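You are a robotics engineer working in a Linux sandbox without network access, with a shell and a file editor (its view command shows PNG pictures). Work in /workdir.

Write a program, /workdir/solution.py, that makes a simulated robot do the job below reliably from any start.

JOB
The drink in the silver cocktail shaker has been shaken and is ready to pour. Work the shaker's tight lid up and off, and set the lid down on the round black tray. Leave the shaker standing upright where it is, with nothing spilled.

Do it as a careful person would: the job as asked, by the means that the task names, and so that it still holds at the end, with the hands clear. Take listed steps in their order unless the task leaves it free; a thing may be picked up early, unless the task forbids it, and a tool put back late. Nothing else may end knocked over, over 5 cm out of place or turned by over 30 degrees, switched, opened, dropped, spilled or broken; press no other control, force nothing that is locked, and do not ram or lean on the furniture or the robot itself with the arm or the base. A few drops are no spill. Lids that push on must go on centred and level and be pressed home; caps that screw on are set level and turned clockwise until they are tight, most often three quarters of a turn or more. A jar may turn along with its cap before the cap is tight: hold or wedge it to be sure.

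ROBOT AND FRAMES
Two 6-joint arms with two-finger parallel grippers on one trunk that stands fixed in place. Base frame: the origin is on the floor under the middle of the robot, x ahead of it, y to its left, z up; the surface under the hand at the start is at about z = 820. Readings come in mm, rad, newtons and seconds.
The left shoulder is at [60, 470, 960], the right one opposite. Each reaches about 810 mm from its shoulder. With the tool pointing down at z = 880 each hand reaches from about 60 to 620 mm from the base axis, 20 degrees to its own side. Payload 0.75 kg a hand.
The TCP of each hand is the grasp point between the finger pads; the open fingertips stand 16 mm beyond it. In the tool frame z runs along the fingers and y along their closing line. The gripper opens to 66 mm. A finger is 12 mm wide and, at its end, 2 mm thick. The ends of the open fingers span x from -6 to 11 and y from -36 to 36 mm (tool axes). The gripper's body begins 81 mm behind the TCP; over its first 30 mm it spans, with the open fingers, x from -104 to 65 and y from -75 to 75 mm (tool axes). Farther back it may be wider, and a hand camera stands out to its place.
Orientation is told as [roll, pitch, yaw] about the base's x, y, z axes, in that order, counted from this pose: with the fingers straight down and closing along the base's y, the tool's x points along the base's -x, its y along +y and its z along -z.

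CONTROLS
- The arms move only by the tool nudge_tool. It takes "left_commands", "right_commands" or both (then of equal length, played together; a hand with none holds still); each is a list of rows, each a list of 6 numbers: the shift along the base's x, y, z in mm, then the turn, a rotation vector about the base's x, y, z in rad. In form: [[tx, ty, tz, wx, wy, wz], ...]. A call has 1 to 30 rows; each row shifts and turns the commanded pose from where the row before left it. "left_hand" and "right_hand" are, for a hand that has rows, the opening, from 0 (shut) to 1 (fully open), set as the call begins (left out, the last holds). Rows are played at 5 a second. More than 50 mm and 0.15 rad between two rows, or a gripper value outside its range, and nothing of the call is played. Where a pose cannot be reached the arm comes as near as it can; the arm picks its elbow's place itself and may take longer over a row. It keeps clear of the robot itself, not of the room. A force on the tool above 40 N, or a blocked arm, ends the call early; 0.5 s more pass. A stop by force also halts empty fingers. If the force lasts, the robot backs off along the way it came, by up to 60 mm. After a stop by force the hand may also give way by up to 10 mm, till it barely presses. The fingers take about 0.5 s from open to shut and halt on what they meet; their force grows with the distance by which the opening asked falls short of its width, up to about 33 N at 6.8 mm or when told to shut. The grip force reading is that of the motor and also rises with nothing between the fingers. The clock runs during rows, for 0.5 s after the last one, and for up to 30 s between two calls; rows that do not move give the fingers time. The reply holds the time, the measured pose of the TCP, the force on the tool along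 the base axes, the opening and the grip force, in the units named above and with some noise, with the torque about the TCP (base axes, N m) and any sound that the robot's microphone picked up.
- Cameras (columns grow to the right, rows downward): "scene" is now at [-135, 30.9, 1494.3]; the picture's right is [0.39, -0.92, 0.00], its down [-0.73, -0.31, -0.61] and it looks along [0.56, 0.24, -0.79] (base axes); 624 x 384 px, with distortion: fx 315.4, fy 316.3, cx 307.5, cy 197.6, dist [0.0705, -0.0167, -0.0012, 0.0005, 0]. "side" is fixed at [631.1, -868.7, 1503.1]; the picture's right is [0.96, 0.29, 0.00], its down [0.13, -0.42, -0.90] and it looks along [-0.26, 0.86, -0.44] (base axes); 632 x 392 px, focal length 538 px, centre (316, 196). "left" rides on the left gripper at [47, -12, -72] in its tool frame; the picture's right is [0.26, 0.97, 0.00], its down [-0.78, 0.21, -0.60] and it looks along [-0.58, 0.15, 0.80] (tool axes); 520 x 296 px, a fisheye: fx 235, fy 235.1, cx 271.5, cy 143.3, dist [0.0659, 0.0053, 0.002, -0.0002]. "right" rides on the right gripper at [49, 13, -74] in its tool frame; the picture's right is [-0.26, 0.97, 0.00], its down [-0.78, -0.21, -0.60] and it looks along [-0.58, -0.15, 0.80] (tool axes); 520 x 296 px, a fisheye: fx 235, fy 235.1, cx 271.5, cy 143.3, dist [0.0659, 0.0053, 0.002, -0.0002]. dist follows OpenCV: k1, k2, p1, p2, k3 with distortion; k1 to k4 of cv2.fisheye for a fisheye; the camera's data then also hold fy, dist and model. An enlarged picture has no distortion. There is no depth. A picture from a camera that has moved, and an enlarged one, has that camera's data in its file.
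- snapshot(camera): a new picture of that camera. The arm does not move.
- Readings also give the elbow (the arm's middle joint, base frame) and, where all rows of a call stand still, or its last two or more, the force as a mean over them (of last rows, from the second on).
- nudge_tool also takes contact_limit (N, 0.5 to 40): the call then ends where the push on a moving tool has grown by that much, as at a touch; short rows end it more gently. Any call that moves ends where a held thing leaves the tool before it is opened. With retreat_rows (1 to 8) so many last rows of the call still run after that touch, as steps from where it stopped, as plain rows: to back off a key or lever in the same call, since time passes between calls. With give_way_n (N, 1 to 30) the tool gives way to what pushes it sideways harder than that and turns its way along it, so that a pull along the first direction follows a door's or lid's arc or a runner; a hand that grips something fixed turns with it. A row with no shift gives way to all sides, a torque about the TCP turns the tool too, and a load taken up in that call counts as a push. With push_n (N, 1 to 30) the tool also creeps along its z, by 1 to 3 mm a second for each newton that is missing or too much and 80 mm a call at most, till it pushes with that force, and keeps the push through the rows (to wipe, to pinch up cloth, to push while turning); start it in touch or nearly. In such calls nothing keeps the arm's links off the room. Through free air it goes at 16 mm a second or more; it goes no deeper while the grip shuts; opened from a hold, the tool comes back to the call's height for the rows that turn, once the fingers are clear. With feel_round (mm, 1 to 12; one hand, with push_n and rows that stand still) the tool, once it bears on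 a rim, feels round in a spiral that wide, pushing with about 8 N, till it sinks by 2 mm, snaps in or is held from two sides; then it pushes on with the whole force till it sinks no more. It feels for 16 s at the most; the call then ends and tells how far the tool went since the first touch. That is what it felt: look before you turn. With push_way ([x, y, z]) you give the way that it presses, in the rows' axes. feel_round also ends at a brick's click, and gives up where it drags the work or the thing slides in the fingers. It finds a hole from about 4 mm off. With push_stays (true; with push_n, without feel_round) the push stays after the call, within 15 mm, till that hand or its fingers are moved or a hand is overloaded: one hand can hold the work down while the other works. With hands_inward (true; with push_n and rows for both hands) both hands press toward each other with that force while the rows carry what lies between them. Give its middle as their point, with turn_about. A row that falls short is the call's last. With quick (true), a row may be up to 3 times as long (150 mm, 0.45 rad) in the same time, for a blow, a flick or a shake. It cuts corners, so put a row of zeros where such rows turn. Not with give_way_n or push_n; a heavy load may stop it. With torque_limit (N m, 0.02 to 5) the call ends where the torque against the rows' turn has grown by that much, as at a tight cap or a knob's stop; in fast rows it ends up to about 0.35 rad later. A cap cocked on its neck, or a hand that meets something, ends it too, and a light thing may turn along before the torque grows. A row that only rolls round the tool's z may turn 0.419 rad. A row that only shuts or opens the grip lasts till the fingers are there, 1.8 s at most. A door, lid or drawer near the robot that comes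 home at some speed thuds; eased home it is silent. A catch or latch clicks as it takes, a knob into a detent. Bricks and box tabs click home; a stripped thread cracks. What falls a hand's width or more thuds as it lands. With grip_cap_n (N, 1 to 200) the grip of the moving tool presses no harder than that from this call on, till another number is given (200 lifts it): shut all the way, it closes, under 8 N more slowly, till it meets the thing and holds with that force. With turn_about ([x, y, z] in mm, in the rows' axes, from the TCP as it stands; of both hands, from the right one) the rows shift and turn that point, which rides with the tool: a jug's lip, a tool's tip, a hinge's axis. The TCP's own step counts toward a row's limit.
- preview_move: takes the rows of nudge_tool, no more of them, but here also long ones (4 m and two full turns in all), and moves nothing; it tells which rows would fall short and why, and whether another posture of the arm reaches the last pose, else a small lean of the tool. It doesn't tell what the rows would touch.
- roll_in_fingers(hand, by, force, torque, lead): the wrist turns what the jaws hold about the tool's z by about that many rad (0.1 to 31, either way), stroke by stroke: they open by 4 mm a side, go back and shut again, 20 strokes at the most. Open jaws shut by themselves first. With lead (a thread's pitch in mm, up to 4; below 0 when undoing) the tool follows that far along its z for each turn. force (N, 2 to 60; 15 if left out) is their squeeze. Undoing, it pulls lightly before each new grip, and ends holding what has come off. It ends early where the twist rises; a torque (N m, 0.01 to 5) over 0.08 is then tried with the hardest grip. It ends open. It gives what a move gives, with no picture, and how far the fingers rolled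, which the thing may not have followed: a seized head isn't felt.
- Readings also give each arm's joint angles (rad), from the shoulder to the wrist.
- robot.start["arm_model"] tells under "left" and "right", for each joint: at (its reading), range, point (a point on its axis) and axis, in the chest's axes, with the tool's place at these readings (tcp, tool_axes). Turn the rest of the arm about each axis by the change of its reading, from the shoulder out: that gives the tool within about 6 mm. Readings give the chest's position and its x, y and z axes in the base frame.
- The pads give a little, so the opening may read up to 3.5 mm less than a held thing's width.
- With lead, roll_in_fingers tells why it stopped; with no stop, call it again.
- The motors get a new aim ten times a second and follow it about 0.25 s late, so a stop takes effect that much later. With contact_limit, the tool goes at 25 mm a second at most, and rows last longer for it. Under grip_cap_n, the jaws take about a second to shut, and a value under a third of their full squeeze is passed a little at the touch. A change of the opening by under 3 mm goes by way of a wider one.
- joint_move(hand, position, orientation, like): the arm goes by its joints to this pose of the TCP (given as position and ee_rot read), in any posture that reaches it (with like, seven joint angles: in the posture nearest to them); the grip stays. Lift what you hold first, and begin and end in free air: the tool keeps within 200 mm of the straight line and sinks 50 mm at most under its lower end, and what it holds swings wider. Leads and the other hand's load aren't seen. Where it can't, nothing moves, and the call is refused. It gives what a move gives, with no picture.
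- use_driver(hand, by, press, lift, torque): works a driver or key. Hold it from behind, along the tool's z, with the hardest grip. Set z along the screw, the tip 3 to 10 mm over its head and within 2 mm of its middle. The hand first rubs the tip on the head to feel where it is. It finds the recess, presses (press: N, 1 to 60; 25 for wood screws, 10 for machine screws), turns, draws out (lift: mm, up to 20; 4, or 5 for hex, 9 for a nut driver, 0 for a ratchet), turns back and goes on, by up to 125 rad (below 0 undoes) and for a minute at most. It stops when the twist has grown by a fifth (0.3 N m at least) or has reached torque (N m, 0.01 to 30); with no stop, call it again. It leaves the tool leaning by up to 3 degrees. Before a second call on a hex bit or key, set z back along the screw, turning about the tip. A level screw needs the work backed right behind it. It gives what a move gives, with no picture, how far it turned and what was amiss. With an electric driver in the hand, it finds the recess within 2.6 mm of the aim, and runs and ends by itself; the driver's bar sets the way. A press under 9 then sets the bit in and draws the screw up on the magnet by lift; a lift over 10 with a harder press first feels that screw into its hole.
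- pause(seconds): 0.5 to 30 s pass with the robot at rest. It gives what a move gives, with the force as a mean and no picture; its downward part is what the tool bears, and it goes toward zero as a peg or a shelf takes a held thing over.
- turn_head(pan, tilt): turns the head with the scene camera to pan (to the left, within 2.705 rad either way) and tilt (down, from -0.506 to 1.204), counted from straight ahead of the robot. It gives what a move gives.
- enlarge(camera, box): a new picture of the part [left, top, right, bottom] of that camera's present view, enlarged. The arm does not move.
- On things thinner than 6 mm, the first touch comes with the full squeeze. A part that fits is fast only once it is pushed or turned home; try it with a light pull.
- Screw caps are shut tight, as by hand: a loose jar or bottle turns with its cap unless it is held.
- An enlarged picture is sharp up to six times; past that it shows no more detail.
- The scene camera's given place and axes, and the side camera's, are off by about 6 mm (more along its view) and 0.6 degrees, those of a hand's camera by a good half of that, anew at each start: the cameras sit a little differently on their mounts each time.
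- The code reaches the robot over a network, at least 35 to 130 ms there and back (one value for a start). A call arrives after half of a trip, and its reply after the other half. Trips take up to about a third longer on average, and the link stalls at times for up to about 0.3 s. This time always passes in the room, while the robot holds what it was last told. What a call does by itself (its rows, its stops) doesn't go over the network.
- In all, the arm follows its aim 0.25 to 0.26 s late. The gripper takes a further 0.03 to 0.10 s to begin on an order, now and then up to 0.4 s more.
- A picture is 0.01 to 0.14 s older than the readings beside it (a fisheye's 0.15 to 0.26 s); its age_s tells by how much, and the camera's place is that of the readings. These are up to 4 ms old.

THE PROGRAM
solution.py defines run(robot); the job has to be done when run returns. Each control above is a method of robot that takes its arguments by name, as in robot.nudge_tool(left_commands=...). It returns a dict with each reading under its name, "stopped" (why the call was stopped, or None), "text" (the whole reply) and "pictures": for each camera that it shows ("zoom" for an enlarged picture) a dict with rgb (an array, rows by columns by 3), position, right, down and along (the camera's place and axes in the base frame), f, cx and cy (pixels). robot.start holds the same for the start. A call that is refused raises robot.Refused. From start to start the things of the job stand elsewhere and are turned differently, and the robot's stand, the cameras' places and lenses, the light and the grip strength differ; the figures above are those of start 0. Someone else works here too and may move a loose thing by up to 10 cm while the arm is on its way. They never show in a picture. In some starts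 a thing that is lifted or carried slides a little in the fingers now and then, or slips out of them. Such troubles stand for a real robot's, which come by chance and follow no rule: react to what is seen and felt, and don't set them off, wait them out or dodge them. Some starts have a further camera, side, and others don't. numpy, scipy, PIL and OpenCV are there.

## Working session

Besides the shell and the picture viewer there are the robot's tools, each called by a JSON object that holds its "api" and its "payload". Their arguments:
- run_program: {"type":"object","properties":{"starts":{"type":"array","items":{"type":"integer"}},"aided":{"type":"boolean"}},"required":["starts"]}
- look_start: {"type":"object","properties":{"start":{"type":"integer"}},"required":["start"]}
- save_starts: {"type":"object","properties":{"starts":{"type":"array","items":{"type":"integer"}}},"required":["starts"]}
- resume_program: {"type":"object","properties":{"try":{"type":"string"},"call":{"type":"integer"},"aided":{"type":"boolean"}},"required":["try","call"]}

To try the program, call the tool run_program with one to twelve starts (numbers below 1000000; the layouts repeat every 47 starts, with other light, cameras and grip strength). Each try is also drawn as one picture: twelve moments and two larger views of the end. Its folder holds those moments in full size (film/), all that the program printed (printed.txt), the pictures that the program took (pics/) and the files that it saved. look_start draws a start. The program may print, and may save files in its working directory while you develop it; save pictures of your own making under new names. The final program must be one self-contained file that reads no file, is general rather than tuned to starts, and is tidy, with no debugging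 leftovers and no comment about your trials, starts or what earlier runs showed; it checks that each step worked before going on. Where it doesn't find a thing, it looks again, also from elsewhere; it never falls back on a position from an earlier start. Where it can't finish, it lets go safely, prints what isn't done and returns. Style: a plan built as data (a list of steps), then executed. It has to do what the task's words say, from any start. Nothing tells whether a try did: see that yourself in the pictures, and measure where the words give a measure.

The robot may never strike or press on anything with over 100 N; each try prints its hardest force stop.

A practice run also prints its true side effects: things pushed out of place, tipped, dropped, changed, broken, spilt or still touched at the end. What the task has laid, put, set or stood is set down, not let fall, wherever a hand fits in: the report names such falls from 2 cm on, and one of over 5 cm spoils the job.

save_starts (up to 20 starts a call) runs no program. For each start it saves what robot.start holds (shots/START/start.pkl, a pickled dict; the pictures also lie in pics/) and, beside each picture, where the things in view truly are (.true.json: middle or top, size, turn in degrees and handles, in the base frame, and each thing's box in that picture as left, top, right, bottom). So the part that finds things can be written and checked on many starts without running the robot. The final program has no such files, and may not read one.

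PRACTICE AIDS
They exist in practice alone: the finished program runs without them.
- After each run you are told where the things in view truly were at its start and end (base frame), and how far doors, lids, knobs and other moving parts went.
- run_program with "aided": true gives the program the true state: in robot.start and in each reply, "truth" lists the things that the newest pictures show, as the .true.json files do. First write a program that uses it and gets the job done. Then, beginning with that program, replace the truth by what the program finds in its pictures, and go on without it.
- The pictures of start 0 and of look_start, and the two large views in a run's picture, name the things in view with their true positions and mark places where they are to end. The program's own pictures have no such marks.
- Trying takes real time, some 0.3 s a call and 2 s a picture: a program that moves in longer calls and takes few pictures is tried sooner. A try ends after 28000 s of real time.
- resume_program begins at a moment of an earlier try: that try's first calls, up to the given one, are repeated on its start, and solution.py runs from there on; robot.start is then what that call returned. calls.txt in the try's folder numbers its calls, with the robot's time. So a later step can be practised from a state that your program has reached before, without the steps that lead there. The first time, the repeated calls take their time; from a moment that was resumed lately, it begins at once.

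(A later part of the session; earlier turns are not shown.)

{"api": "run_program", "payload": {"starts": [18,26,17,0,1,2,3,4], "aided": true}}

```text
start 18: the program ran to its end; ended at 175 s after 118 calls; force stops 0; side effects: none; picture: runs/024_start18/film.png
truly, at the start (base frame, mm): cocktail shaker middle [331.0, -48.0, 903.0], turned 120.0 degrees; round tray middle [411.0, 359.0, 832.0], turned 180.0 degrees; shaker lid middle [331.0, -48.0, 1005.0], turned 120.0 degrees; cocktail cherry middle [579.0, -252.0, 833.0], turned 60.0 degrees; cocktail cherry middle [579.0, -184.0, 833.0], turned -40.0 degrees; garnish dish middle [595.0, -220.0, 835.0], turned -88.0 degrees; cocktail cherry middle [611.0, -218.0, 833.0], turned 10.0 degrees; cocktail cherry middle [611.0, -286.0, 833.0], turned 110.0 degrees; cocktail cherry middle [611.0, -150.0, 833.0], turned -90.0 degrees; shot glass middle [585.0, 108.0, 850.0], turned -90.0 degrees; shot glass middle [585.0, 28.0, 850.0], turned -90.0 degrees
truly, at the end (base frame, mm): cocktail shaker middle [338.0, -46.0, 903.0], turned 112.0 degrees; round tray middle [411.0, 359.0, 832.0], turned 180.0 degrees; shaker lid middle [391.0, 378.0, 852.0], turned 156.0 degrees; sugar glass middle [380.0, 648.0, 855.0], turned -90.0 degrees; bar spoon middle [555.0, -540.0, 824.0], turned -88.0 degrees; muddler middle [615.0, -520.0, 834.0], turned -93.0 degrees; ice bucket handle middle [496.0, 821.0, 987.0], turned to 93.0 degrees (shut 93.0, open -93.0); teaspoon middle [525.0, 648.0, 827.0], turned -10.0 degrees; cocktail glass middle [670.0, 648.0, 890.0], turned -90.0 degrees; cocktail cherry middle [611.0, -286.0, 833.0], turned 110.0 degrees; cocktail cherry middle [579.0,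 -252.0, 833.0], turned 60.0 degrees
truly, parts that move: ice bucket handle turns from 93 (shut) to -93 (open) degrees: 93 at the start, 93 to 93 on the way, 93 at the end; right glass cupboard door turns from 0 (shut) to 108 (open) degrees: 0 at the start, 0 to 0 on the way, 0 at the end
Could not work the lid off: the lid has slipped out of the fingers
Done: the lid rests on the tray and the shaker stands open.

start 26: the program ran to its end; ended at 123 s after 85 calls; force stops 0; side effects: none; picture: runs/024_start26/film.png
truly, at the start (base frame, mm): cocktail shaker middle [409.0, -111.0, 903.0], turned -39.0 degrees; round tray middle [552.0, 302.0, 832.0], turned -176.0 degrees; shaker lid middle [409.0, -111.0, 1005.0], turned -39.0 degrees; shot glass middle [635.0, 73.0, 850.0], turned -90.0 degrees
truly, at the end (base frame, mm): cocktail shaker middle [410.0, -110.0, 903.0], turned -38.0 degrees; round tray middle [552.0, 302.0, 832.0], turned -176.0 degrees; sugar glass middle [430.0, 613.0, 855.0], turned -90.0 degrees; shaker lid middle [549.0, 292.0, 852.0], turned -3.0 degrees; bar spoon middle [605.0, -490.0, 824.0], turned -88.0 degrees; teaspoon middle [575.0, 613.0, 827.0], turned -10.0 degrees; muddler middle [665.0, -470.0, 834.0], turned -93.0 degrees; cocktail glass middle [720.0, 613.0, 890.0], turned -90.0 degrees
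truly, parts that move: right glass cupboard door turns from 0 (shut) to 108 (open) degrees: 0 at the start, 0 to 0 on the way, 0 at the end
Done: the lid rests on the tray and the shaker stands open.

start 17: the program ran to its end; ended at 123 s after 88 calls; force stops 0; side effects: none; picture: runs/024_start17/film.png
truly, at the start (base frame, mm): cocktail shaker middle [473.0, 106.0, 903.0], turned -125.0 degrees; round tray middle [469.0, 474.0, 832.0], turned 175.0 degrees; shaker lid middle [473.0, 106.0, 1005.0], turned -125.0 degrees; shot glass middle [635.0, 207.0, 850.0], turned -90.0 degrees; shot glass middle [635.0, 127.0, 850.0], turned -90.0 degrees; cocktail cherry middle [629.0, -84.0, 833.0], turned -40.0 degrees; cocktail cherry middle [629.0, -152.0, 833.0], turned 60.0 degrees
truly, at the end (base frame, mm): cocktail shaker middle [472.0, 107.0, 903.0], turned -125.0 degrees; round tray middle [469.0, 474.0, 832.0], turned 175.0 degrees; shaker lid middle [460.0, 465.0, 852.0], turned -80.0 degrees; bar spoon middle [605.0, -440.0, 824.0], turned -88.0 degrees; sugar glass middle [430.0, 747.0, 855.0], turned -90.0 degrees; muddler middle [665.0, -420.0, 834.0], turned -93.0 degrees; jigger middle [630.0, -685.0, 864.0], turned -90.0 degrees
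truly, parts that move: right glass cupboard door turns from 0 (shut) to 108 (open) degrees: 0 at the start, 0 to 0 on the way, 0 at the end; left glass cupboard door turns from 0 (shut) to 108 (open) degrees: 0 at the start, 0 to 0 on the way, 0 at the end
Done: the lid rests on the tray and the shaker stands open.

start 0: the program ran to its end; ended at 131 s after 90 calls; force stops 0; side effects: none; picture: runs/024_start0/film.png
truly, at the start (base frame, mm): cocktail shaker middle [358.0, -3.0, 903.0], turned 94.0 degrees; round tray middle [447.0, 285.0, 832.0], turned -95.0 degrees; shaker lid middle [358.0, -3.0, 1005.0], turned 94.0 degrees; shot glass middle [585.0, 18.0, 850.0], turned -90.0 degrees; cocktail cherry middle [579.0, -184.0, 833.0], turned -40.0 degrees; shot glass middle [585.0, -62.0, 850.0], turned -90.0 degrees; cocktail cherry middle [579.0, -252.0, 833.0], turned 60.0 degrees; garnish dish middle [595.0, -220.0, 835.0], turned -88.0 degrees; cocktail cherry middle [611.0, -150.0, 833.0], turned -90.0 degrees; cocktail cherry middle [611.0, -218.0, 833.0], turned 10.0 degrees
truly, at the end (base frame, mm): cocktail shaker middle [365.0, 0.0, 903.0], turned 85.0 degrees; round tray middle [447.0, 285.0, 832.0], turned -95.0 degrees; sugar glass middle [380.0, 558.0, 855.0], turned -90.0 degrees; shaker lid middle [439.0, 269.0, 852.0], turned 110.0 degrees; teaspoon middle [525.0, 558.0, 827.0], turned -10.0 degrees; bar spoon middle [555.0, -540.0, 824.0], turned -88.0 degrees; cocktail glass middle [670.0, 558.0, 890.0], turned -90.0 degrees; muddler middle [615.0, -520.0, 834.0], turned -93.0 degrees; ice bucket handle middle [496.0, 821.0, 987.0], turned to 93.0 degrees (shut 93.0, open -93.0); cocktail cherry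 middle [611.0, -286.0, 833.0], turned 110.0 degrees; cocktail cherry middle [579.0, -252.0, 833.0], turned 60.0 degrees; tongs middle [360.0, 773.0, 835.0], turned -87.0 degrees
truly, parts that move: ice bucket handle turns from 93 (shut) to -93 (open) degrees: 93 at the start, 93 to 93 on the way, 93 at the end; right glass cupboard door turns from 0 (shut) to 108 (open) degrees: 0 at the start, 0 to 0 on the way, 0 at the end
Done: the lid rests on the tray and the shaker stands open.

start 1: the program ran to its end; ended at 147 s after 92 calls; force stops 0; side effects: none; picture: runs/024_start1/film.png
truly, at the start (base frame, mm): cocktail shaker middle [440.0, 78.0, 903.0], turned -108.0 degrees; round tray middle [515.0, 341.0, 832.0], turned -90.0 degrees; shaker lid middle [440.0, 78.0, 1005.0], turned -108.0 degrees; shot glass middle [635.0, 71.0, 850.0], turned -90.0 degrees; shot glass middle [635.0, -9.0, 850.0], turned -90.0 degrees; cocktail cherry middle [629.0, -134.0, 833.0], turned -40.0 degrees
truly, at the end (base frame, mm): cocktail shaker middle [443.0, 78.0, 903.0], turned -110.0 degrees; round tray middle [515.0, 341.0, 832.0], turned -90.0 degrees; shaker lid middle [509.0, 353.0, 852.0], turned -77.0 degrees; sugar glass middle [430.0, 611.0, 855.0], turned -90.0 degrees; teaspoon middle [575.0, 611.0, 827.0], turned -10.0 degrees; bar spoon middle [605.0, -490.0, 824.0], turned -88.0 degrees; shot glass middle [635.0, 71.0, 850.0], turned -90.0 degrees; muddler middle [665.0, -470.0, 834.0], turned -93.0 degrees; cocktail glass middle [720.0, 611.0, 890.0], turned -90.0 degrees
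truly, parts that move: right glass cupboard door turns from 0 (shut) to 108 (open) degrees: 0 at the start, 0 to 0 on the way, 0 at the end
Done: the lid rests on the tray and the shaker stands open.

start 2: the program ran to its end; ended at 121 s after 85 calls; force stops 0; side effects: none; picture: runs/024_start2/film.png
truly, at the start (base frame, mm): cocktail shaker middle [356.0, 82.0, 903.0], turned -140.0 degrees; round tray middle [602.0, 366.0, 832.0], turned 96.0 degrees; shaker lid middle [356.0, 82.0, 1005.0], turned -140.0 degrees; shot glass middle [585.0, 136.0, 850.0], turned -90.0 degrees; shot glass middle [585.0, 56.0, 850.0], turned -90.0 degrees; cocktail cherry middle [579.0, -134.0, 833.0], turned -40.0 degrees; cocktail cherry middle [611.0, -100.0, 833.0], turned -90.0 degrees; cocktail cherry middle [579.0, -202.0, 833.0], turned 60.0 degrees; garnish dish middle [595.0, -170.0, 835.0], turned -88.0 degrees; cocktail cherry middle [611.0, -168.0, 833.0], turned 10.0 degrees
truly, at the end (base frame, mm): cocktail shaker middle [364.0, 86.0, 903.0], turned -145.0 degrees; round tray middle [602.0, 366.0, 832.0], turned 96.0 degrees; bar spoon middle [555.0, -490.0, 824.0], turned -88.0 degrees; sugar glass middle [380.0, 676.0, 855.0], turned -90.0 degrees; shaker lid middle [609.0, 372.0, 852.0], turned -110.0 degrees; muddler middle [615.0, -470.0, 834.0], turned -93.0 degrees; teaspoon middle [525.0, 676.0, 827.0], turned -10.0 degrees; cocktail glass middle [670.0, 676.0, 890.0], turned -90.0 degrees; jigger middle [580.0, -735.0, 864.0], turned -90.0 degrees; ice bucket handle middle [496.0, 871.0, 987.0], turned to 93.0 degrees (shut 93.0, open -93.0); cocktail cherry middle [611.0, -236.0, 833.0], turned 110.0 degrees
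truly, parts that move: ice bucket handle turns from 93 (shut) to -93 (open) degrees: 93 at the start, 93 to 93 on the way, 93 at the end; right glass cupboard door turns from 0 (shut) to 108 (open) degrees: 0 at the start, 0 to 0 on the way, 0 at the end
Done: the lid rests on the tray and the shaker stands open.

start 3: the program ran to its end; ended at 129 s after 95 calls; force stops 0; side effects: none; picture: runs/024_start3/film.png
truly, at the start (base frame, mm): cocktail shaker middle [490.0, -73.0, 903.0], turned 159.0 degrees; round tray middle [677.0, 335.0, 832.0], turned -93.0 degrees; shaker lid middle [490.0, -73.0, 1005.0], turned 159.0 degrees; cocktail cherry middle [629.0, -202.0, 833.0], turned 60.0 degrees; cocktail cherry middle [629.0, -134.0, 833.0], turned -40.0 degrees; garnish dish middle [645.0, -170.0, 835.0], turned -88.0 degrees; cocktail cherry middle [661.0, -236.0, 833.0], turned 110.0 degrees; cocktail cherry middle [661.0, -168.0, 833.0], turned 10.0 degrees; cocktail cherry middle [661.0, -100.0, 833.0], turned -90.0 degrees
truly, at the end (base frame, mm): cocktail shaker middle [498.0, -74.0, 903.0], turned 148.0 degrees; round tray middle [677.0, 335.0, 832.0], turned -93.0 degrees; sugar glass middle [491.0, 650.0, 855.0], turned -90.0 degrees; bar spoon middle [605.0, -490.0, 824.0], turned -88.0 degrees; muddler middle [665.0, -470.0, 834.0], turned -93.0 degrees; shaker lid middle [663.0, 328.0, 852.0], turned -177.0 degrees
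truly, parts that move: right glass cupboard door turns from 0 (shut) to 108 (open) degrees: 0 at the start, 0 to 0 on the way, 0 at the end
Done: the lid rests on the tray and the shaker stands open.

start 4: the program ran to its end; ended at 449 s after 217 calls; force stops 2, the hardest at 43 N; side effects: none; picture: runs/024_start4/film.png
truly, at the start (base frame, mm): cocktail shaker middle [383.0, 34.0, 903.0], turned -86.0 degrees; round tray middle [479.0, 368.0, 832.0], turned 168.0 degrees; shaker lid middle [383.0, 34.0, 1005.0], turned -86.0 degrees; shot glass middle [635.0, 113.0, 850.0], turned -90.0 degrees; shot glass middle [635.0, 33.0, 850.0], turned -90.0 degrees
truly, at the end (base frame, mm): cocktail shaker middle [388.0, 36.0, 903.0], turned -92.0 degrees; round tray middle [498.0, 367.0, 832.0], turned 167.0 degrees; shaker lid middle [471.0, 364.0, 852.0], turned -63.0 degrees; sugar glass middle [430.0, 653.0, 855.0], turned -90.0 degrees; bar spoon middle [605.0, -440.0, 824.0], turned -88.0 degrees; teaspoon middle [575.0, 653.0, 827.0], turned -10.0 degrees; muddler middle [665.0, -420.0, 834.0], turned -93.0 degrees; jigger middle [630.0, -685.0, 864.0], turned -90.0 degrees
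truly, parts that move: right glass cupboard door turns from 0 (shut) to 108 (open) degrees: 0 at the start, 0 to 0 on the way, 0 at the end; left glass cupboard door turns from 0 (shut) to 108 (open) degrees: 0 at the start, 0 to 0 on the way, 0 at the end
Could not work the lid off: stopped in row 2 (left hand): the held thi
Could not go to the lid: the lid lies where the hand cannot take it
Could not grip the lid: stopped in row 7 (left hand): the force on the
Could not grip the lid: stopped in row 5 (left hand): the force on the
Done: the lid rests on the tray and the shaker stands open.
```

```bash
cd /workdir; python pull.py 'runs/024_*'; python rel.py work_lid_off 'runs/024_*' | cut -c1-280; python rel.py release_shaker 'runs/024_*' | cut -c1-280; python summ.py 'runs/024_*' | cut -c1-250; awk '/===== work_lid_off/{c++} c==1' runs/024_start18/log.txt | head -50 | cut -c1-200
```

```text
024_start0 g 33 Rz0 4.0 q6 [ 24. -34.] 
    R -11,0|-1,11 s0/0; LR -12,-5|1,10 s0/0; LR -11,-7|-1,15 s1/0; LR -8,-10|-4,13 s1/0; LR -1,-8|1,14POP s0/0; LR 3,-10|-1,13 s0/0; L 1,-9|-0,14 s0/0; R 3,-8|-7,4 s0/0
024_start1 g 31 Rz0 3.8 q6 [ 22. -15.] 
    R -7,2|-1,9 s0/0; LR -8,-5|-6,10 s1/0; LR -6,-6|-4,11 s1/0; LR -5,-9|-6,11 s1/0; LR 3,-12|-6,11 s2/0; LR -4,-16|-3,12 s2/0; LR 1,-10|2,16POP s1/0; L 1,-8|1,16 s1/0; R 1,-8|5,8 s2/0
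024_start2 g 31 Rz0 4.0 q6 [ 21. -22.] 
    R -6,2|11,10 s0/0; LR -10,-8|-0,10 s0/0; LR -6,-12|-1,12 s1/0; LR -4,-12|4,11 s1/0; LR 2,-10|-1,11POP s1/0; LR 3,-9|-2,13 s1/0; L 1,-10|-2,13 s1/0; R 3,-8|-5,5 s1/0
024_start3 g 33 Rz0 6.4 q6 [ 32. -32.] 
    R -10,1|-1,10 s0/0; LR -15,-4|-4,9 s1/0; LR -14,-6|-2,13 s1/0; LR -16,-10|-5,13 s1/0; LR -13,-10|-1,13 s2/0; LR -14,-12|-5,14 s2/0; LR -12,-13|-0,16 s4/0; LR 32,3|-2,13POP s2/0; L -19,-9|-2,13 s2/0; R -16,-8|1,9 s2/0
024_start4 g 29 Rz0 2.6 q6 [ 26. -24.] 
    R -9,-0|2,11 s0/0; LR -11,-5|-3,10 s1/0; LR -10,-8|-4,12 s1/0; LR -9,-11|-3,14POP s1/0; LR 1,-11|0,14 s1/0; LR 0,-9|-6,13 s1/0; L -1,-9|-5,14 s1/0; R 3,2|-4,0! s1/0
024_start4 g 29 Rz0 -0.7 q6 [ 41. -22.] 
    R -11,1|2,3 s0/0; LR -13,-4|-4,4 s0/0; LR -10,-5|4,8 s0/0; LR -9,-8|-3,5 s0/0; LR -8,-10|6,9 s0/0; LR -3,-9|6,7 s0/0; L -9,-10|6,7 s0/0; R -6,-9|5,-2 s0/0
024_start17 g 23 Rz0 4.0 q6 [ 23. -12.] 
    R -9,-0|4,9 s0/0; LR -10,-5|6,7 s0/0; LR -6,-8|8,9 s0/0; LR -5,-11|4,9 s1/0; LR -8,-15|18,11 s1/0; LR -4,-16|-2,12 s2/0; LR 0,-11|1,10POP s1/0; L -1,-10|-0,11 s1/0; R 1,-9|7,5 s1/0
024_start18 g 28 Rz0 3.4 q6 [ 28. -39.] 
    R -11,0|-8,12 s0/0; LR -6,-0|-5,16 s1/0
024_start18 g 28 Rz0 12.6 q6 [ 27. -39.] 
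    R -13,0|-6,12 s0/0; LR -13,-4|-7,12 s0/0; LR -13,-7|-1,16 s0/0; LR -11,-9|-9,15 s1/0; LR -4,-7|-4,15POP s0/0; LR -1,-9|-3,20 s0/0; LR 2,-9|-7,18 s1/0; L -0,-9|-7,18 s0/0; R 1,-8|-1,2 s0/0
024_start26 g 33 Rz0 4.2 q6 [ 37. -39.] 
    R 0,5|-7,10 s0/0; LR -15,-5|-1,16 s0/0; LR -12,-7|-4,12 s1/0; LR -13,-6|-3,16POP s0/0; LR -13,-9|-8,17 s0/0; LR -13,-9|-7,18 s0/0; L -31,-12|-7,18 s0/0; R -27,-9|2,5 s0/0
024_start0 z854.5 23.6° w63.5: 0,-0,-0.1 23.6° s0,0 | 0,-0,-0.9 23.8° s0,0 | 0,-0,-0.9 23.8° s1,1 | -0,1,-1.7 24.1° s1,1 | -0,0,-2.6 24.2° s0,0 | -0,0,-3.1 24.3° s0,0 | -0,1,-3.1 24.3° s0,0
024_start1 z839.4 26.2° w64.5: -0,-0,0.0 26.2° s0,0 | -1,0,-1.3 26.7° s-1,1 | -1,0,-1.2 26.8° s-1,1 | -1,1,-1.5 26.9° s-1,1 | -1,1,-2.2 27.2° s-0,2 | -1,1,-2.6 27.3° s-0,2 | -2,0,-3.9 27.6° s-1,0 | -2,-0,-3.9 27.4° s-2,-1
024_start2 z858.0 24.4° w63.5: 0,-0,-0.1 24.4° s0,0 | 0,0,-0.1 24.4° s0,0 | 0,0,-0.1 24.5° s1,0 | 0,1,-0.4 24.6° s0,1 | -0,0,-1.4 25.1° s-1,0 | -0,0,-1.5 25.1° s-1,0 | -0,0,-1.3 25.1° s-1,-0
024_start3 z856.1 22.4° w64.4: 0,-0,-0.2 22.4° s0,0 | -0,-0,-1.6 22.9° s-1,1 | -0,0,-1.8 22.9° s-1,1 | -1,0,-2.3 23.1° s-0,1 | -1,1,-2.5 23.2° s-1,2 | -1,1,-3.5 23.4° s-1,2 | -1,1,-4.8 23.6° s-1,3 | -2,1,-7.8 24.0° s-2,1 | -2,0,-7.5 23.9° s-2,1
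024_start4 z846.0 26.9° w63.7: 0,-0,0.0 26.9° s0,0 | 0,0,-0.1 27.1° s-1,1 | 0,0,0.1 27.1° s-1,1 | 0,1,0.2 27.4° s0,1 | 0,1,-0.8 27.5° s-1,1 | 0,1,-1.1 27.8° s-1,1 | 0,1,-1.1 27.7° s-1,1
024_start17 z851.3 22.9° w63.0: 0,-0,-0.1 22.9° s0,0 | -0,-0,-0.3 23.0° s0,0 | -0,-0,-0.3 23.1° s0,0 | -0,0,-1.0 23.4° s-1,1 | -0,1,-1.0 23.4° s0,1 | -1,1,-2.2 23.7° s-0,2 | -2,-0,-4.3 24.1° s-1,0 | -2,0,-4.7 24.2° s-1,0
024_start18 z840.6 25.7° w63.2: 0,-0,-0.2 25.8° s0,0 | 0,-0,-0.2 25.8° s1,1
024_start26 z845.4 25.6° w64.0: 0,-0,-0.2 25.6° s0,0 | 0,-0,-0.4 25.5° s0,0 | 0,0,-0.6 25.6° s1,1 | 0,0,-1.4 25.7° s0,0 | 0,-0,-1.7 25.8° s0,0 | 0,-0,-2.7 26.2° s0,0 | 0,-0,-2.9 26.2° s0,0
024_start0 z851.4 24.3° w63.0: 0,0,0.0 24.3° s0,0 | G0,-1,0.3 24.1° s0,0 | 1,-1,0.9 23.9° s0,0 | 1,-0,3.1 23.2° s0,0 | -23,0,-4.8 24.3° s0,0 | -91,1,44.8 23.7° s0,0
024_start1 z836.0 27.1° w64.0: -0,-0,0.0 27.1° s0,0 | G0,-1,0.1 27.1° s0,0 | 1,-1,2.5 26.3° s0,0 | -22,-2,1.2 26.4° s0,0 | -96,-1,37.0 28.1° s0,0
024_start2 z856.7 25.0° w63.3: 0,0,0.0 25.0° s0,0 | G-0,0,0.3 24.7° s0,0 | 1,1,1.9 24.2° s0,0 | -24,1,-9.4 25.2° s0,0 | -95,1,34.6 25.6° s0,0
024_start3 z849.0 23.7° w62.4: -0,-0,0.3 23.4° s-1,-0 | G-0,-0,0.3 23.4° s0,0 | 0,-0,1.8 22.9° s0,0 | -22,-1,2.2 22.4° s0,0 | -94,0,35.6 24.0° s0,0
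024_start4 z845.2 28.3° w63.7: 0,0,0.1 28.3° s0,0 | G0,-0,0.4 28.1° s0,0 | 2,-0,2.9 27.4° s0,0 | -21,-1,4.1 27.7° s0,0 | -89,1,58.9 27.0° s0,0
024_start17 z846.5 23.9° w62.7: 0,-0,-0.1 23.8° s0,0 | G-0,-0,-1.8 23.9° s0,0 | 1,0,-0.4 23.3° s0,0 | -22,-0,0.3 22.8° s0,0 | -97,-1,26.0 25.0° s0,0
024_start18 z835.2 26.7° w62.0: -0,-0,0.0 26.7° s0,0 | G-0,-0,0.1 26.6° s0,0 | 1,-0,1.9 26.1° s0,0 | -25,-1,-3.0 27.1° s0,0 | -92,-1,50.2 26.1° s0,0
024_start26 z842.4 25.9° w63.3: 0,-0,0.0 25.8° s0,0 | G-0,-0,-0.6 26.0° s0,0 | 1,0,1.7 25.2° s0,0 | -25,0,-6.1 26.6° s0,0 | -91,0,45.4 25.9° s0,0
024_start0 S[358  -3] [ 4.6 -5.4]t0 [ 5.5 -4.8]t0 [ 6.3 -4.3]t0 dyaw-9 lid-tray[ -8. -16.  20.]t0 pop[5] heard[]
    fits 25 28 26 23 18 17 24 29 27 23 22 21 28 28 33 12
024_start1 S[440  78] [ 0.6 -0.8]t0 [ 3.4 -1.3]t0 [ 1.7 -2.5]t0 dyaw-2 lid-tray[-6. 12. 20.]t0 pop[7] heard[]
    fits 25 33 25 21 19 22 23 28 26 23 21 21 19 18 33 12 22
024_start2 S[356  82] [ 5.1 -5.2]t0 [ 7.3 -5.2]t1 [ 7.3 -5.2]t0 dyaw-5 lid-tray[ 7.  6. 20.]t0 pop[5] heard[]
    fits 25 31 25 22 18 19 22 29 27 23 24 26 31 25 33 13
024_start3 S[490 -73] [ 3.7 -4.8]t0 [ 6.6 -6.1]t0 [ 5.2 -6.2]t0 dyaw-11 lid-tray[-14.  -7.  20.]t0 pop[8] heard[]
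    fits 25 27 25 23 23 23 24 27 28 23 21 18 21 21 32 14
024_start4 S[383  34] [ 3.  -2.8]t0 [ 4.9 -4. ]t0 [ 4.4 -3.1]t0 dyaw-6 lid-tray[-27.  -3.  20.]t0 pop[4] heard[]
    fits 25 31 23 22 20 21 24 28 25 24 22 25 9 8 4 7 4 5 8 9 8 7 5 4 11 7 7 6 8 5 8 8 10 16 3 5 22 24 20 22 28 26 27 23 34 16 18 23 33 16 22 6 22 17 11 18 33 16 24 11 33 34 15 33 16
        # stopped in row 2 (left hand): the held thing left the tool; the commanded pose is now the measured one
    ===== SETBACK in work_lid_off stopped in row 2 (left hand): the held thing left the tool; the commanded pose is now the measured one
    ===== SETBACK in face_lid the lid lies where the hand cannot take it
        # stopped in row 7 (left hand): the force on the tool passed its limit at 43 N (the readings are from after the stop); the commanded pose is now t
    ===== SETBACK in grip_lid stopped in row 7 (left hand): the force on the tool passed its limit at 43 N (the readings are from after the stop); the com
        # stopped in row 5 (left hand): the force on the tool passed its limit at 40 N (the readings are from after the stop); the commanded pose is now t
    ===== SETBACK in grip_lid stopped in row 5 (left hand): the force on the tool passed its limit at 40 N (the readings are from after the stop); the com
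024_start17 S[473 106] [0.2 1.4]t0 [1.6 1.2]t0 [0.2 1.4]t0 dyaw0 lid-tray[-9. -9. 20.]t0 pop[7] heard[]
    fits 25 31 25 21 21 21 21 27 28 25 22 21 16 19 31 14
024_start18 S[331 -48] [ 3.2 -5. ]t0 [ 4.1 -4.5]t0 [ 5.5 -4.8]t0 dyaw-8 lid-tray[-20.  19.  20.]t0 pop[31] heard[]
    fits 22 30 22 19 19 18 22 29 29 25 21 20 21 26 28 27 25 20 20 22 20 33 14
    ===== SETBACK in work_lid_off the lid has slipped out of the fingers
024_start26 S[ 409 -111] [0. 0.]t0 [ 1.4 -0. ]t0 [ 1.4 -0. ]t0 dyaw1 lid-tray[ -3. -10.  20.]t0 pop[4] heard[]
    fits 20 28 18 22 22 21 18 29 29 25 24 22 26 22 35 13
===== work_lid_off
[47] nudge_tool t=69.3
    r c[ -3.7  -5.1 -15.8] p[351.2 -62.7 840.4] F[-5.6 -6.3 11.6] w63.2 g28.5 q[  0. -39.  -1.]
[48] nudge_tool t=70.6
    l c[-0.6  1.1  6. ] p[ 339.1  -64.9 1029.9] F[-2.9  5.3 -0.4] w27.9 g27.9 q[ 0. 29. -4.]
    r c[-0.4 -0.6 -2. ] p[351.2 -62.5 840.4] F[-3.1 -3.6 15.9] w63.2 g28.1 q[ -0. -39.  -1.]
    T shaker[337.0, -46.0, 903.0] y113.0 t0 er lid[337.0, -46.0, 1005.0] y113.0 t0
===== SETBACK in work_lid_off the lid has slipped out of the fingers
PRINT Could not work the lid off: the lid has slipped out of the fingers
===== stand_back
[49] nudge_tool t=71.8
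    l c[ 2.5  0.1 -8.2] p[ 339.6  -65.9 1030.1] F[-0.1  1.8  4.6] w27.9 g27.6 q[ 0. 29. -4.]
    T shaker[338.0, -47.0, 903.0] y113.0 t0 er lid[337.0, -47.0, 1005.0] y113.0 t0
[50] nudge_tool t=73.7
    l c[0. 0. 0.] p[ 340.3  -65.7 1029.5] F[-2.2  4.8  2. ] w65.7 g0.0 q[-1. 29. -3.]
    T shaker[338.0, -47.0, 903.0] y113.0 t0 er lid[338.0, -47.0, 1005.0] y113.0 t0
[51] nudge_tool t=74.8
    l c[ 1.9 -2.   3.6] p[ 340.7  -67.3 1030.5] F[-1.8  4.3  2.3] w65.7 g0.1 q[-0. 28. -4.]
[52] nudge_tool t=76.6
    l c[-10.6  21.7   9.6] p[ 331.5  -50.3 1021.3] F[  9.3 -18.1   1.2] w65.7 g0.1 q[-0. 27. -4.]
[53] nudge_tool t=78.3
    l c[-29.6  60.6  63.6] p[ 304.8    8.5 1091.2] F[  6.9 -15.6   1.5] w65.7 g0.1 q[ 0. 34. -5.]
===== take_stock
[54] joint_move t=80.3
    l c[ 390.  470. 1160.] p[ 395.   468.6 1152.4] F[11.1  0.   6.1] w65.7 g0.0 q[ 0. 56. -0.]
    T shaker[338.0, -47.0, 903.0] y113.0 t0 er lid[338.0, -46.0, 1005.0] y113.0 t0
[55] snapshot t=None scene
>> search 20 [  0.   0. 100.] [([395, 355], 0.41), ([380, -170], 0.13), ([425, 560], 0.11)]
[56] snapshot t=None scene
    T shaker[338.0, -46.0, 903.0] y113.0 t0 er lid[338.0, -46.0, 1005.0] y113.0 t0
>> search 80 [  0.   0. 100.] [([320, -45], 0.26), ([365, 635], 0.16), ([200, -225], 0.15)]
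>> search 80 [  0.   0. 100.] [([365, 635], 0.19), ([320, -45], 0.19), ([200, -225], 0.15)]
[57] enlarge t=None scene
>> fit 0.209 [328.9 -45.2 892. ] d [ 8.9 -0.2 -8. ] tilt [ 0.  -0.1]
[58] enlarge t=None scene
>> fit 0.259 [328.1 -44.8 995. ] d [-0.7  0.4  2. ] tilt [-4.4  0.6]
===== face_lid
>> grip 37.5 1 0 cost 0.02 lid [330. -45. 970.] [ -8.   1. 100.]
[59] joint_move t=87.7
    l c[ 217.   179.7 1160. ] p[ 219.9  176.9 1151.8] F[ 6.7 -8.7  6.4] w65.7 g0.1 q[ 0. 57. -5.]
[60] joint_move t=89.2
    l c[ 241.9  133.6 1066.1] p[ 242.   135.3 1066.4] F[1.4 0.9 7.3] w65.7 g0.1 q[-1. 25. -5.]
===== grip_lid
[61] joint_move t=90.3
    l c[ 266.9   80.6 1053.2] p[ 265.8   85.3 1046.3] F[-5.  10.3 -2.8] w65.7 g0.0 q[-0. 20. -5.]
[62] nudge_tool t=91.9
    l c[0. 0. 0.] p[ 266.    84.  1046.6] F[-3.6 11.1 -2.5] w65.7 g0.0 q[-0. 20. -5.]
[63] enlarge t=None left
>> look left [ 0.1 -3.1  1. ] 0.39
>> fit 0.279 [ 332.8  -53.4 1003.8] d [ 4.7 -8.6  8.8] tilt [-2.  -0.7]
```

```bash
cd /workdir; cat lg.sh; awk '/===== work_lid_off/{c++} c>=1' runs/024_start4/log.txt | grep -v 'stops so' | grep -v '^>> look' | cut -c1-170 | sed -n 14,230p
```

```text
grep -vE '>> look|snapshot|enlarge' $1/log.txt | cut -c1-150 | paste -sd' ' | sed 's/ \[\([0-9]*\)\] /\n[\1] /g; s/ =====/\n=====/g; s/ >>/\n  >>/g' | sed 's/nudge_tool//; s/  */ /g' | cut -c1-200
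    r c[-0.4 -0.6 -2. ] p[397.8  17.7 846.2] F[-1.5 -2.1 14.2] w63.7 g28.9 q[ -0. -23.   2.]
    T shaker[388.0, 37.0, 903.0] y-91.0 t1 er lid[387.0, 38.0, 1005.0] y-91.0 t1
[44] nudge_tool t=63.6
    l c[-0.7  0.9  6. ] p[ 396.2   40.9 1030.4] F[ -0.6  -1.6 -11. ] w31.2 g29.1 q[ 0. 30.  6.]
    r c[-0.4 -0.6 -2. ] p[397.8  17.5 845.2] F[-0.9  0.8 13.5] w63.6 g28.3 q[ -0. -23.   2.]
    T shaker[388.0, 36.0, 903.0] y-91.0 t0 er lid[388.0, 38.0, 1009.0] y-90.0 t1
[45] nudge_tool t=64.8
    l c[-0.7  0.9  6. ] p[ 395.5   42.  1036.2] F[-0.7 -0.6 -9.4] w31.2 g29.0 q[ 0. 31.  6.]
    r c[-0.4 -0.6 -2. ] p[397.6  17.5 844.9] F[-2.6 -5.2 13. ] w63.6 g29.0 q[  0. -22.   2.]
    T shaker[388.0, 36.0, 903.0] y-91.0 t0 er lid[387.0, 39.0, 1015.0] y-90.0 t2
[46] nudge_tool t=66.2
    l c[ 2.4 -2.9 35.1] p[ 399.9   37.3 1072.7] F[-2.   0.2 -9. ] w0.0 g22.7 q[-0. 38.  6.]
    T shaker[388.0, 36.0, 903.0] y-91.0 t0 er lid[403.0, 23.0, 1009.0] y-93.0 t12
[47] nudge_tool t=66.9 STOP=stopped in row 2 (left hand): the held thing left the tool; the commanded pose is now the measured one
    r c[ 4.7  8.  24.9] p[397.7  17.5 844.9] F[-1.9 -3.1  0.4] w63.5 g28.3 q[  0. -22.   2.]
    # stopped in row 2 (left hand): the held thing left the tool; the commanded pose is now the measured one
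===== SETBACK in work_lid_off stopped in row 2 (left hand): the held thing left the tool; the commanded pose is now the measured one
PRINT Could not work the lid off: stopped in row 2 (left hand): the held thing left the tool; the commanded pose is now the measured one
===== stand_back
[48] nudge_tool t=68.5
    l c[  2.4  -4.6 -21.4] p[ 402.3   33.7 1059.6] F[ 1.9 -1.   6.9] w0.0 g22.9 q[-0. 37.  6.]
[49] nudge_tool t=70.5
    l c[0. 0. 0.] p[ 402.1   33.8 1058.3] F[-2.6  4.6  0.2] w65.8 g0.0 q[-0. 37.  6.]
[50] nudge_tool t=71.5
    l c[  3.4  -4.3 -10.8] p[ 404.7   29.7 1048.9] F[ 0.4 -2.3  6.5] w65.8 g0.1 q[-0. 36.  6.]
[51] nudge_tool t=72.4
    l c[ 0.9 -1.1  4. ] p[ 405.    29.5 1047.6] F[-8.6 11.  -3.2] w65.8 g0.1 q[-0. 36.  6.]
[52] nudge_tool t=73.4
    l c[ 0.9 -1.1  4. ] p[ 405.8   28.6 1050.5] F[-8.3  9.6 -2.7] w65.8 g0.1 q[-0. 36.  6.]
[53] nudge_tool t=74.4
    l c[ 0.9 -1.1  4. ] p[ 406.8   27.9 1051.6] F[-8.4 11.1 -4.1] w65.8 g0.1 q[-0. 36.  6.]
[54] nudge_tool t=75.4
    l c[ 0.9 -1.1  4. ] p[ 408.3   26.3 1054.8] F[-3.5  5.  -1.2] w65.8 g0.0 q[-0. 35.  6.]
[55] nudge_tool t=77.2
    l c[-15.3  17.8  11.6] p[ 397.5   39.5 1059.2] F[ 11.8 -14.3   1.9] w65.8 g0.1 q[-0. 35.  6.]
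[56] nudge_tool t=78.7
    l c[-43.   49.8  69.1] p[ 355.9   88.1 1133.2] F[ 8.8 -9.6  2.4] w65.8 g0.1 q[ 0. 46.  6.]
===== take_stock
[57] joint_move t=80.5
    l c[ 390.  470. 1160.] p[ 394.2  467.9 1153.7] F[9.9 0.2 7. ] w65.8 g0.1 q[ 0. 56. -0.]
[58] snapshot t=None scene
>> search 20 [  0.   0. 100.] [([470, 370], 0.43), ([425, 370], 0.15), ([460, -410], 0.12)]
[59] snapshot t=None scene
>> search 80 [  0.   0. 100.] [([400, 25], 0.13), ([215, 140], 0.11), ([210, -215], 0.1)]
>> search 80 [  0.   0. 100.] [([470, -50], 0.14), ([200, -125], 0.12), ([210, -215], 0.12)]
[60] enlarge t=None scene
>> fit 0.095 [484.  -48.4 899.9] d [14.   1.6 -0.1] tilt [-0.5 -0.7]
[61] enlarge t=None scene
    T shaker[388.0, 36.0, 903.0] y-92.0 t0 er lid[403.0, 23.0, 1009.0] y-93.0 t12
>> fit 0.079 [406.2  30.7 898.9] d [ 6.2  5.7 -1.1] tilt [ 0.  -0.4]
[62] enlarge t=None scene
>> fit 0.042 [ 200.2 -123.5  901.4] d [0.2 1.5 1.4] tilt [0.1 0.2]
[63] enlarge t=None scene
>> fit 0.072 [ 212.4 -215.9  894.6] d [ 2.4 -0.9 -5.4] tilt [-0.1 -0.5]
[64] enlarge t=None scene
>> fit 0.039 [209.1 141.7 898.7] d [-5.9  1.7 -1.3] tilt [ 0.2 -0.5]
[65] enlarge t=None scene
>> fit 0.049 [ 216.9 -214.2  898.9] d [ 6.9  0.8 -1.1] tilt [-0.   0.3]
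[66] turn_head t=91.3
[67] snapshot t=None scene
>> search 80 [  0.   0. 100.] [([400, 25], 0.12), ([210, 130], 0.1), ([210, 65], 0.1)]
>> search 80 [  0.   0. 100.] [([240, 145], 0.13), ([470, -55], 0.11), ([350, 545], 0.11)]
[68] enlarge t=None scene
>> fit 0.078 [242.1 145.  895.3] d [ 2.1  0.  -4.7] tilt [ 0.7 -1. ]
[69] enlarge t=None scene
>> fit 0.086 [401.5  25.  901.4] d [1.5 0.  1.4] tilt [ 0.4 -0.4]
[70] enlarge t=None scene
>> fit 0.079 [462.  -50.2 906.3] d [-8.   4.8  6.3] tilt [ 0.1 -0.5]
[71] enlarge t=None scene
>> fit 0.068 [348.9 543.6 901. ] d [-1.1 -1.4  1. ] tilt [-0.3  0.3]
[72] enlarge t=None scene
>> fit 0.049 [209.7 132.  899.9] d [-0.3  2.  -0.1] tilt [ 0.5 -0.6]
[73] enlarge t=None scene
>> fit 0.042 [209.5  57.8 899.2] d [-0.5 -7.2 -0.8] tilt [-0.2 -0.1]
[74] turn_head t=101.2
[75] snapshot t=None scene
>> search 80 [  0.   0. 100.] [([400, 25], 0.15), ([295, 365], 0.11), ([215, 150], 0.11)]
>> search 80 [  0.   0. 100.] [([245, 450], 0.12), ([345, 555], 0.12), ([225, 155], 0.11)]
[76] enlarge t=None scene
>> fit 0.106 [405.2  25.4 896.9] d [ 5.2  0.4 -3.1] tilt [ 0.1 -0.5]
[77] enlarge t=None scene
>> fit 0.071 [250.3 454.4 897.8] d [ 5.3  4.4 -2.2] tilt [-0.2  0.2]
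[78] enlarge t=None scene
>> fit 0.07 [348.  555.8 896. ] d [ 3.   0.8 -4. ] tilt [-0.7  0. ]
[79] enlarge t=None scene
>> fit 0.059 [292.8 366.2 898.8] d [-2.2  1.2 -1.2] tilt [0.  0.3]
[80] enlarge t=None scene
>> fit 0.085 [232.7 157.  900.9] d [7.7 2.  0.9] tilt [ 0.5 -0.3]
[81] enlarge t=None scene
>> fit 0.047 [208.  143.5 899.9] d [-7.  -6.5 -0.1] tilt [ 0.1 -0.3]
[82] turn_head t=111.4
[83] snapshot t=None scene
>> search 80 [  0.   0. 100.] [([400, 25], 0.16), ([200, 745], 0.11), ([210, 140], 0.11)]
>> search 80 [  0.   0. 100.] [([225, 150], 0.12), ([420, 650], 0.12), ([405, 25], 0.12)]
[84] enlarge t=None scene
>> fit 0.079 [403.3  25.8 897.7] d [ 3.3  0.8 -2.3] tilt [ 0.1 -0.9]
[85] enlarge t=None scene
>> fit 0.081 [229.6 148.8 896.7] d [ 4.6 -1.2 -3.3] tilt [ 0.5 -0.5]
[86] enlarge t=None scene
>> fit 0.104 [418.1 648.2 901.3] d [-1.9 -1.8  1.3] tilt [-0.1  0.2]
[87] enlarge t=None scene
>> fit 0.156 [383.5  38.9 897.4] d [-21.5  13.9  -2.6] tilt [-0.5 -0.3]
[88] enlarge t=None scene
>> fit 0.031 [204.  744.4 898.3] d [ 4.  -0.6 -1.7] tilt [-0.2  0.2]
[89] enlarge t=None scene
>> fit 0.052 [206.5 136.7 903.2] d [-3.5 -3.3  3.2] tilt [0.2 0.7]
[90] enlarge t=None scene
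>> fit 0.222 [ 397.5   26.4 1001.7] d [ 13.4 -12.9   3.4] tilt [ 9.4 -7.4]
===== face_lid
>> grip 52.5 1 0 cost 0.03 lid [393.4  29.6 977.3] [ 16. -13.  98.]
[91] joint_move t=123.3
    l c[ 256.5  204.9 1160. ] p[ 256.1  207.3 1154.3] F[-2.   4.5 -4. ] w65.8 g0.0 q[-0. 57.  5.]
[92] joint_move t=124.3
    l c[ 288.9  161.1 1121.7] p[ 285.8  163.4 1115.3] F[-8.2  7.5 -7.7] w65.8 g0.1 q[-0. 56.  5.]
===== grip_lid
[93] joint_move t=125.3
    l c[ 322.6  119.9 1094.2] p[ 319.   122.8 1086.8] F[-8.5  8.5 -5.8] w65.8 g0.1 q[ 0. 51.  4.]
[94] nudge_tool t=126.8
    l c[0. 0. 0.] p[ 320.   121.9 1086.3] F[-7.9  8.8 -4.8] w65.8 g0.1 q[ 0. 50.  4.]
[95] enlarge t=None left
>> fit 0.244 [407.   29.6 998.8] d [ 9.5  3.2 -2.9] tilt [ 9.9 -5.5]
>> grip 50.0 1 0 cost 0.04 lid [402.7  31.9 974.3] [ 17. -10.  98.]
[96] nudge_tool t=129.3
    l c[ 43.1 -39.1 -25.7] p[ 362.5   83.6 1059.3] F[-9.3 11.4 -4.4] w65.8 g0.1 q[-0. 42.  6.]
[97] enlarge t=None left
>> fit 0.203 [ 408.6   28.5 1000.6] d [ 1.6 -1.   1.8] tilt [13.6 -6.6]
[98] nudge_tool t=131.8
    l c[ 23.5 -26.3 -12.2] p[ 385.7   57.5 1047.5] F[-10.   12.4  -5.3] w65.8 g0.1 q[ 0. 41.  8.]
[99] enlarge t=None left
>> fit 0.22 [ 408.6   27.3 1001.2] d [-0.1 -1.2  0.6] tilt [15.4 -7.2]
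[100] nudge_tool t=134.3
    l c[ 14.6 -16.9  -9.8] p[ 400.9   40.4 1036.2] F[-9.9 12.5 -2.3] w65.8 g0.0 q[ 0. 41. 10.]
[101] enlarge t=None left
>> fit 0.28 [ 408.6   27.1 1001.7] d [ 0.  -0.2  0.5] tilt [16.  -7.4]
[102] nudge_tool t=137.0
    l c[ 13.2 -14.7  -7.4] p[ 414.3   24.8 1029.4] F[-13.1  12.9  -5.3] w65.8 g0.0 q[-0. 41. 10.]
[103] nudge_tool t=138.7
    l c[0. 0. 0.] p[ 414.7   24.2 1029.9] F[-9.6 11.3  0.5] w31.6 g29.1 q[ 0. 41. 10.]
    T shaker[388.0, 36.0, 903.0] y-92.0 t0 er lid[404.0, 23.0, 1009.0] y-92.0 t12
[104] enlarge t=None left
>> fit 0.259 [ 414.7   22.3 1000.6] d [ 6.1 -4.7 -1.1] tilt [14.9 -6.8]
===== work_lid_off
[105] nudge_tool t=141.4
    r c[ -2.   -2.9 -10. ] p[397.6  17.5 844.9] F[1.1 1.9 3.2] w63.5 g28.1 q[  0. -22.   2.]
    T shaker[388.0, 36.0, 903.0] y-92.0 t0 er lid[404.0, 23.0, 1010.0] y-92.0 t12
[106] nudge_tool t=142.6
    l c[-0.7  0.9  6. ] p[ 414.5   25.  1030. ] F[-8.8 10.1 -4.1] w31.6 g29.4 q[ 0. 41. 10.]
    r c[-0.4 -0.6 -2. ] p[397.6  17.6 844.9] F[-1.5 -3.3  3.5] w63.5 g27.8 q[  0. -21.   2.]
    T shaker[388.0, 36.0, 903.0] y-92.0 t0 er lid[404.0, 24.0, 1010.0] y-92.0 t13
[107] nudge_tool t=143.7
    l c[-0.7  0.9  6. ] p[ 413.9   26.1 1030.7] F[-7.   6.9 -5.3] w31.6 g28.7 q[ 0. 42. 10.]
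    r c[-0.4 -0.6 -2. ] p[397.6  17.6 844.9] F[2.2 3.2 7.5] w63.5 g28.4 q[  0. -21.   2.]
    T shaker[388.0, 36.0, 903.0] y-92.0 t0 er lid[403.0, 25.0, 1010.0] y-92.0 t13
[108] nudge_tool t=144.9
    l c[-0.7  0.9  6. ] p[ 413.8   26.  1034.8] F[-6.2  6.  -8.4] w31.6 g28.6 q[ 0. 43. 10.]
    r c[-0.4 -0.6 -2. ] p[397.5  17.6 844.9] F[-0.9 -2.7  4.9] w63.5 g28.2 q[  0. -21.   2.]
    T shaker[388.0, 36.0, 903.0] y-92.0 t0 er lid[403.0, 26.0, 1014.0] y-92.0 t14
[109] nudge_tool t=146.1
    l c[-0.7  0.9  6. ] p[ 413.8   26.5 1038.7] F[-5.7  5.5 -9.8] w31.6 g29.2 q[ 0. 45. 10.]
    r c[-0.4 -0.6 -2. ] p[397.6  17.5 844.9] F[3.6 5.  9.1] w63.5 g28.1 q[  0. -21.   2.]
    T shaker[388.0, 36.0, 903.0] y-92.0 t0 er lid[403.0, 26.0, 1018.0] y-92.0 t14
[110] nudge_tool t=147.3
    l c[-0.7  0.9  6. ] p[ 413.3   27.2 1040.5] F[-2.3  2.5 -9.4] w31.6 g29.1 q[ 0. 45. 10.]
    r c[-0.4 -0.6 -2. ] p[397.5  17.5 844.9] F[3.1 4.6 7.4] w63.5 g28.3 q[  0. -21.   2.]
    T shaker[388.0, 36.0, 903.0] y-92.0 t0 er lid[403.0, 27.0, 1020.0] y-92.0 t14
[111] nudge_tool t=148.6
    l c[ 1.4 -3.  34.4] p[ 415.7   24.9 1081.1] F[-5.2  7.9 -9.8] w31.6 g28.7 q[ 0. 52. 10.]
    T shaker[388.0, 36.0, 903.0] y-92.0 t0 er lid[406.0, 24.0, 1061.0] y-92.0 t14
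[112] nudge_tool t=150.4
    r c[ 5.   7.5 26. ] p[397.7  17.3 845. ] F[ 3.   3.7 -1.6] w63.5 g28.2 q[  1. -21.   1.]
    T shaker[388.0, 36.0, 903.0] y-92.0 t0 er lid[406.0, 24.0, 1062.0] y-92.0 t14
[113] enlarge t=None left
    T shaker[388.0, 36.0, 903.0] y-92.0 t0 er lid[406.0, 24.0, 1062.0] y-92.0 t13
>> fit 0.273 [ 416.9   22.2 1051.9] d [ 1.5 -1.2 -0.9] tilt [15.6 -7.8]
===== clear_shaker
[114] nudge_tool t=153.7
    l c[ 18.4 120.6   0. ] p[ 435.9  142.9 1084.7] F[ 13.9 -12.7   4.8] w31.4 g29.1 q[ 0. 48.  2.]
    T shaker[388.0, 35.0, 903.0] y-92.0 t0 er lid[428.0, 144.0, 1064.0] y-87.0 t11
===== carry_lid
[115] nudge_tool t=156.7
    l c[  22.9  227.8 -127.4] p[454.9 372.9 971.5] F[ 5.1 -1.7  5.2] w31.4 g29.2 q[-4. -5.  5.]
    T shaker[388.0, 35.0, 903.0] y-92.0 t0 er lid[448.0, 364.0, 952.0] y-62.0 t7
[116] enlarge t=None left
>> fit 0.229 [462.3 372.5 944.4] d [-4.5  0.8  0.7] tilt [-1.5  1.9]
[117] turn_head t=159.3
    T shaker[388.0, 35.0, 903.0] y-92.0 t0 er lid[449.0, 368.0, 951.0] y-61.0 t8
[118] snapshot t=None scene
>> search 20 [  0.   0. 100.] [([470, 370], 0.36), ([425, 370], 0.12), ([465, -415], 0.12)]
===== set_lid_down
[119] nudge_tool t=163.4
    l c[  0.    0.  -54.8] p[456.1 374.2 920.3] F[ 2.3 -0.1  6.9] w31.4 g29.2 q[ -1. -19.   2.]
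    T shaker[388.0, 35.0, 903.0] y-92.0 t0 er lid[450.0, 367.0, 901.0] y-62.0 t8
[120] nudge_tool t=164.6
    l c[ 0.  0. -5.] p[456.2 374.3 915.4] F[ 2.3 -2.2  8.7] w31.4 g28.8 q[ -1. -20.   2.]
    T shaker[388.0, 35.0, 903.0] y-92.0 t0 er lid[450.0, 367.0, 896.0] y-62.0 t8
[121] nudge_tool t=165.7
    l c[ 0.  0. -5.] p[456.5 374.2 909.9] F[ 2.  -0.9  7.4] w31.4 g28.3 q[ -1. -21.   2.]
    T shaker[388.0, 35.0, 903.0] y-92.0 t0 er lid[451.0, 366.0, 891.0] y-62.0 t8
[122] nudge_tool t=166.9
    l c[ 0.  0. -5.] p[455.9 373.9 904.7] F[ 2.4 -0.8  7.7] w31.4 g28.9 q[ -0. -23.   1.]
    T shaker[388.0, 35.0, 903.0] y-92.0 t0 er lid[450.0, 366.0, 886.0] y-62.0 t8
[123] nudge_tool t=168.1
    l c[ 0.  0. -5.] p[455.4 373.3 900. ] F[ 3.  -2.   8.3] w31.4 g28.5 q[ -1. -24.   2.]
    T shaker[388.0, 35.0, 903.0] y-92.0 t0 er lid[449.0, 365.0, 881.0] y-62.0 t8
[124] nudge_tool t=169.2
    l c[ 0.  0. -5.] p[455.7 373.4 895.4] F[3.3 0.3 7.5] w31.4 g29.2 q[ -1. -25.   2.]
    T shaker[388.0, 35.0, 903.0] y-92.0 t0 er lid[450.0, 365.0, 876.0] y-62.0 t8
[125] nudge_tool t=170.4
    l c[ 0.  0. -5.] p[455.5 373.7 889.7] F[3.6 0.8 7.1] w31.4 g28.6 q[ -1. -26.   2.]
    T shaker[388.0, 35.0, 903.0] y-92.0 t0 er lid[449.0, 365.0, 871.0] y-62.0 t8
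[126] nudge_tool t=171.6
    l c[ 0.  0. -5.] p[456.  373.5 885. ] F[ 2.2 -2.1  7. ] w31.4 g29.4 q[ -1. -27.   2.]
    T shaker[388.0, 35.0, 903.0] y-92.0 t0 er lid[450.0, 365.0, 866.0] y-62.0 t8
[127] nudge_tool t=172.8
    l c[ 0.  0. -5.] p[455.1 373.6 879.7] F[ 2.  -1.3  7.5] w31.4 g29.0 q[ -1. -29.   2.]
    T shaker[388.0, 35.0, 903.0] y-92.0 t0 er lid[449.0, 365.0, 861.0] y-62.0 t8
[128] nudge_tool t=174.0
```

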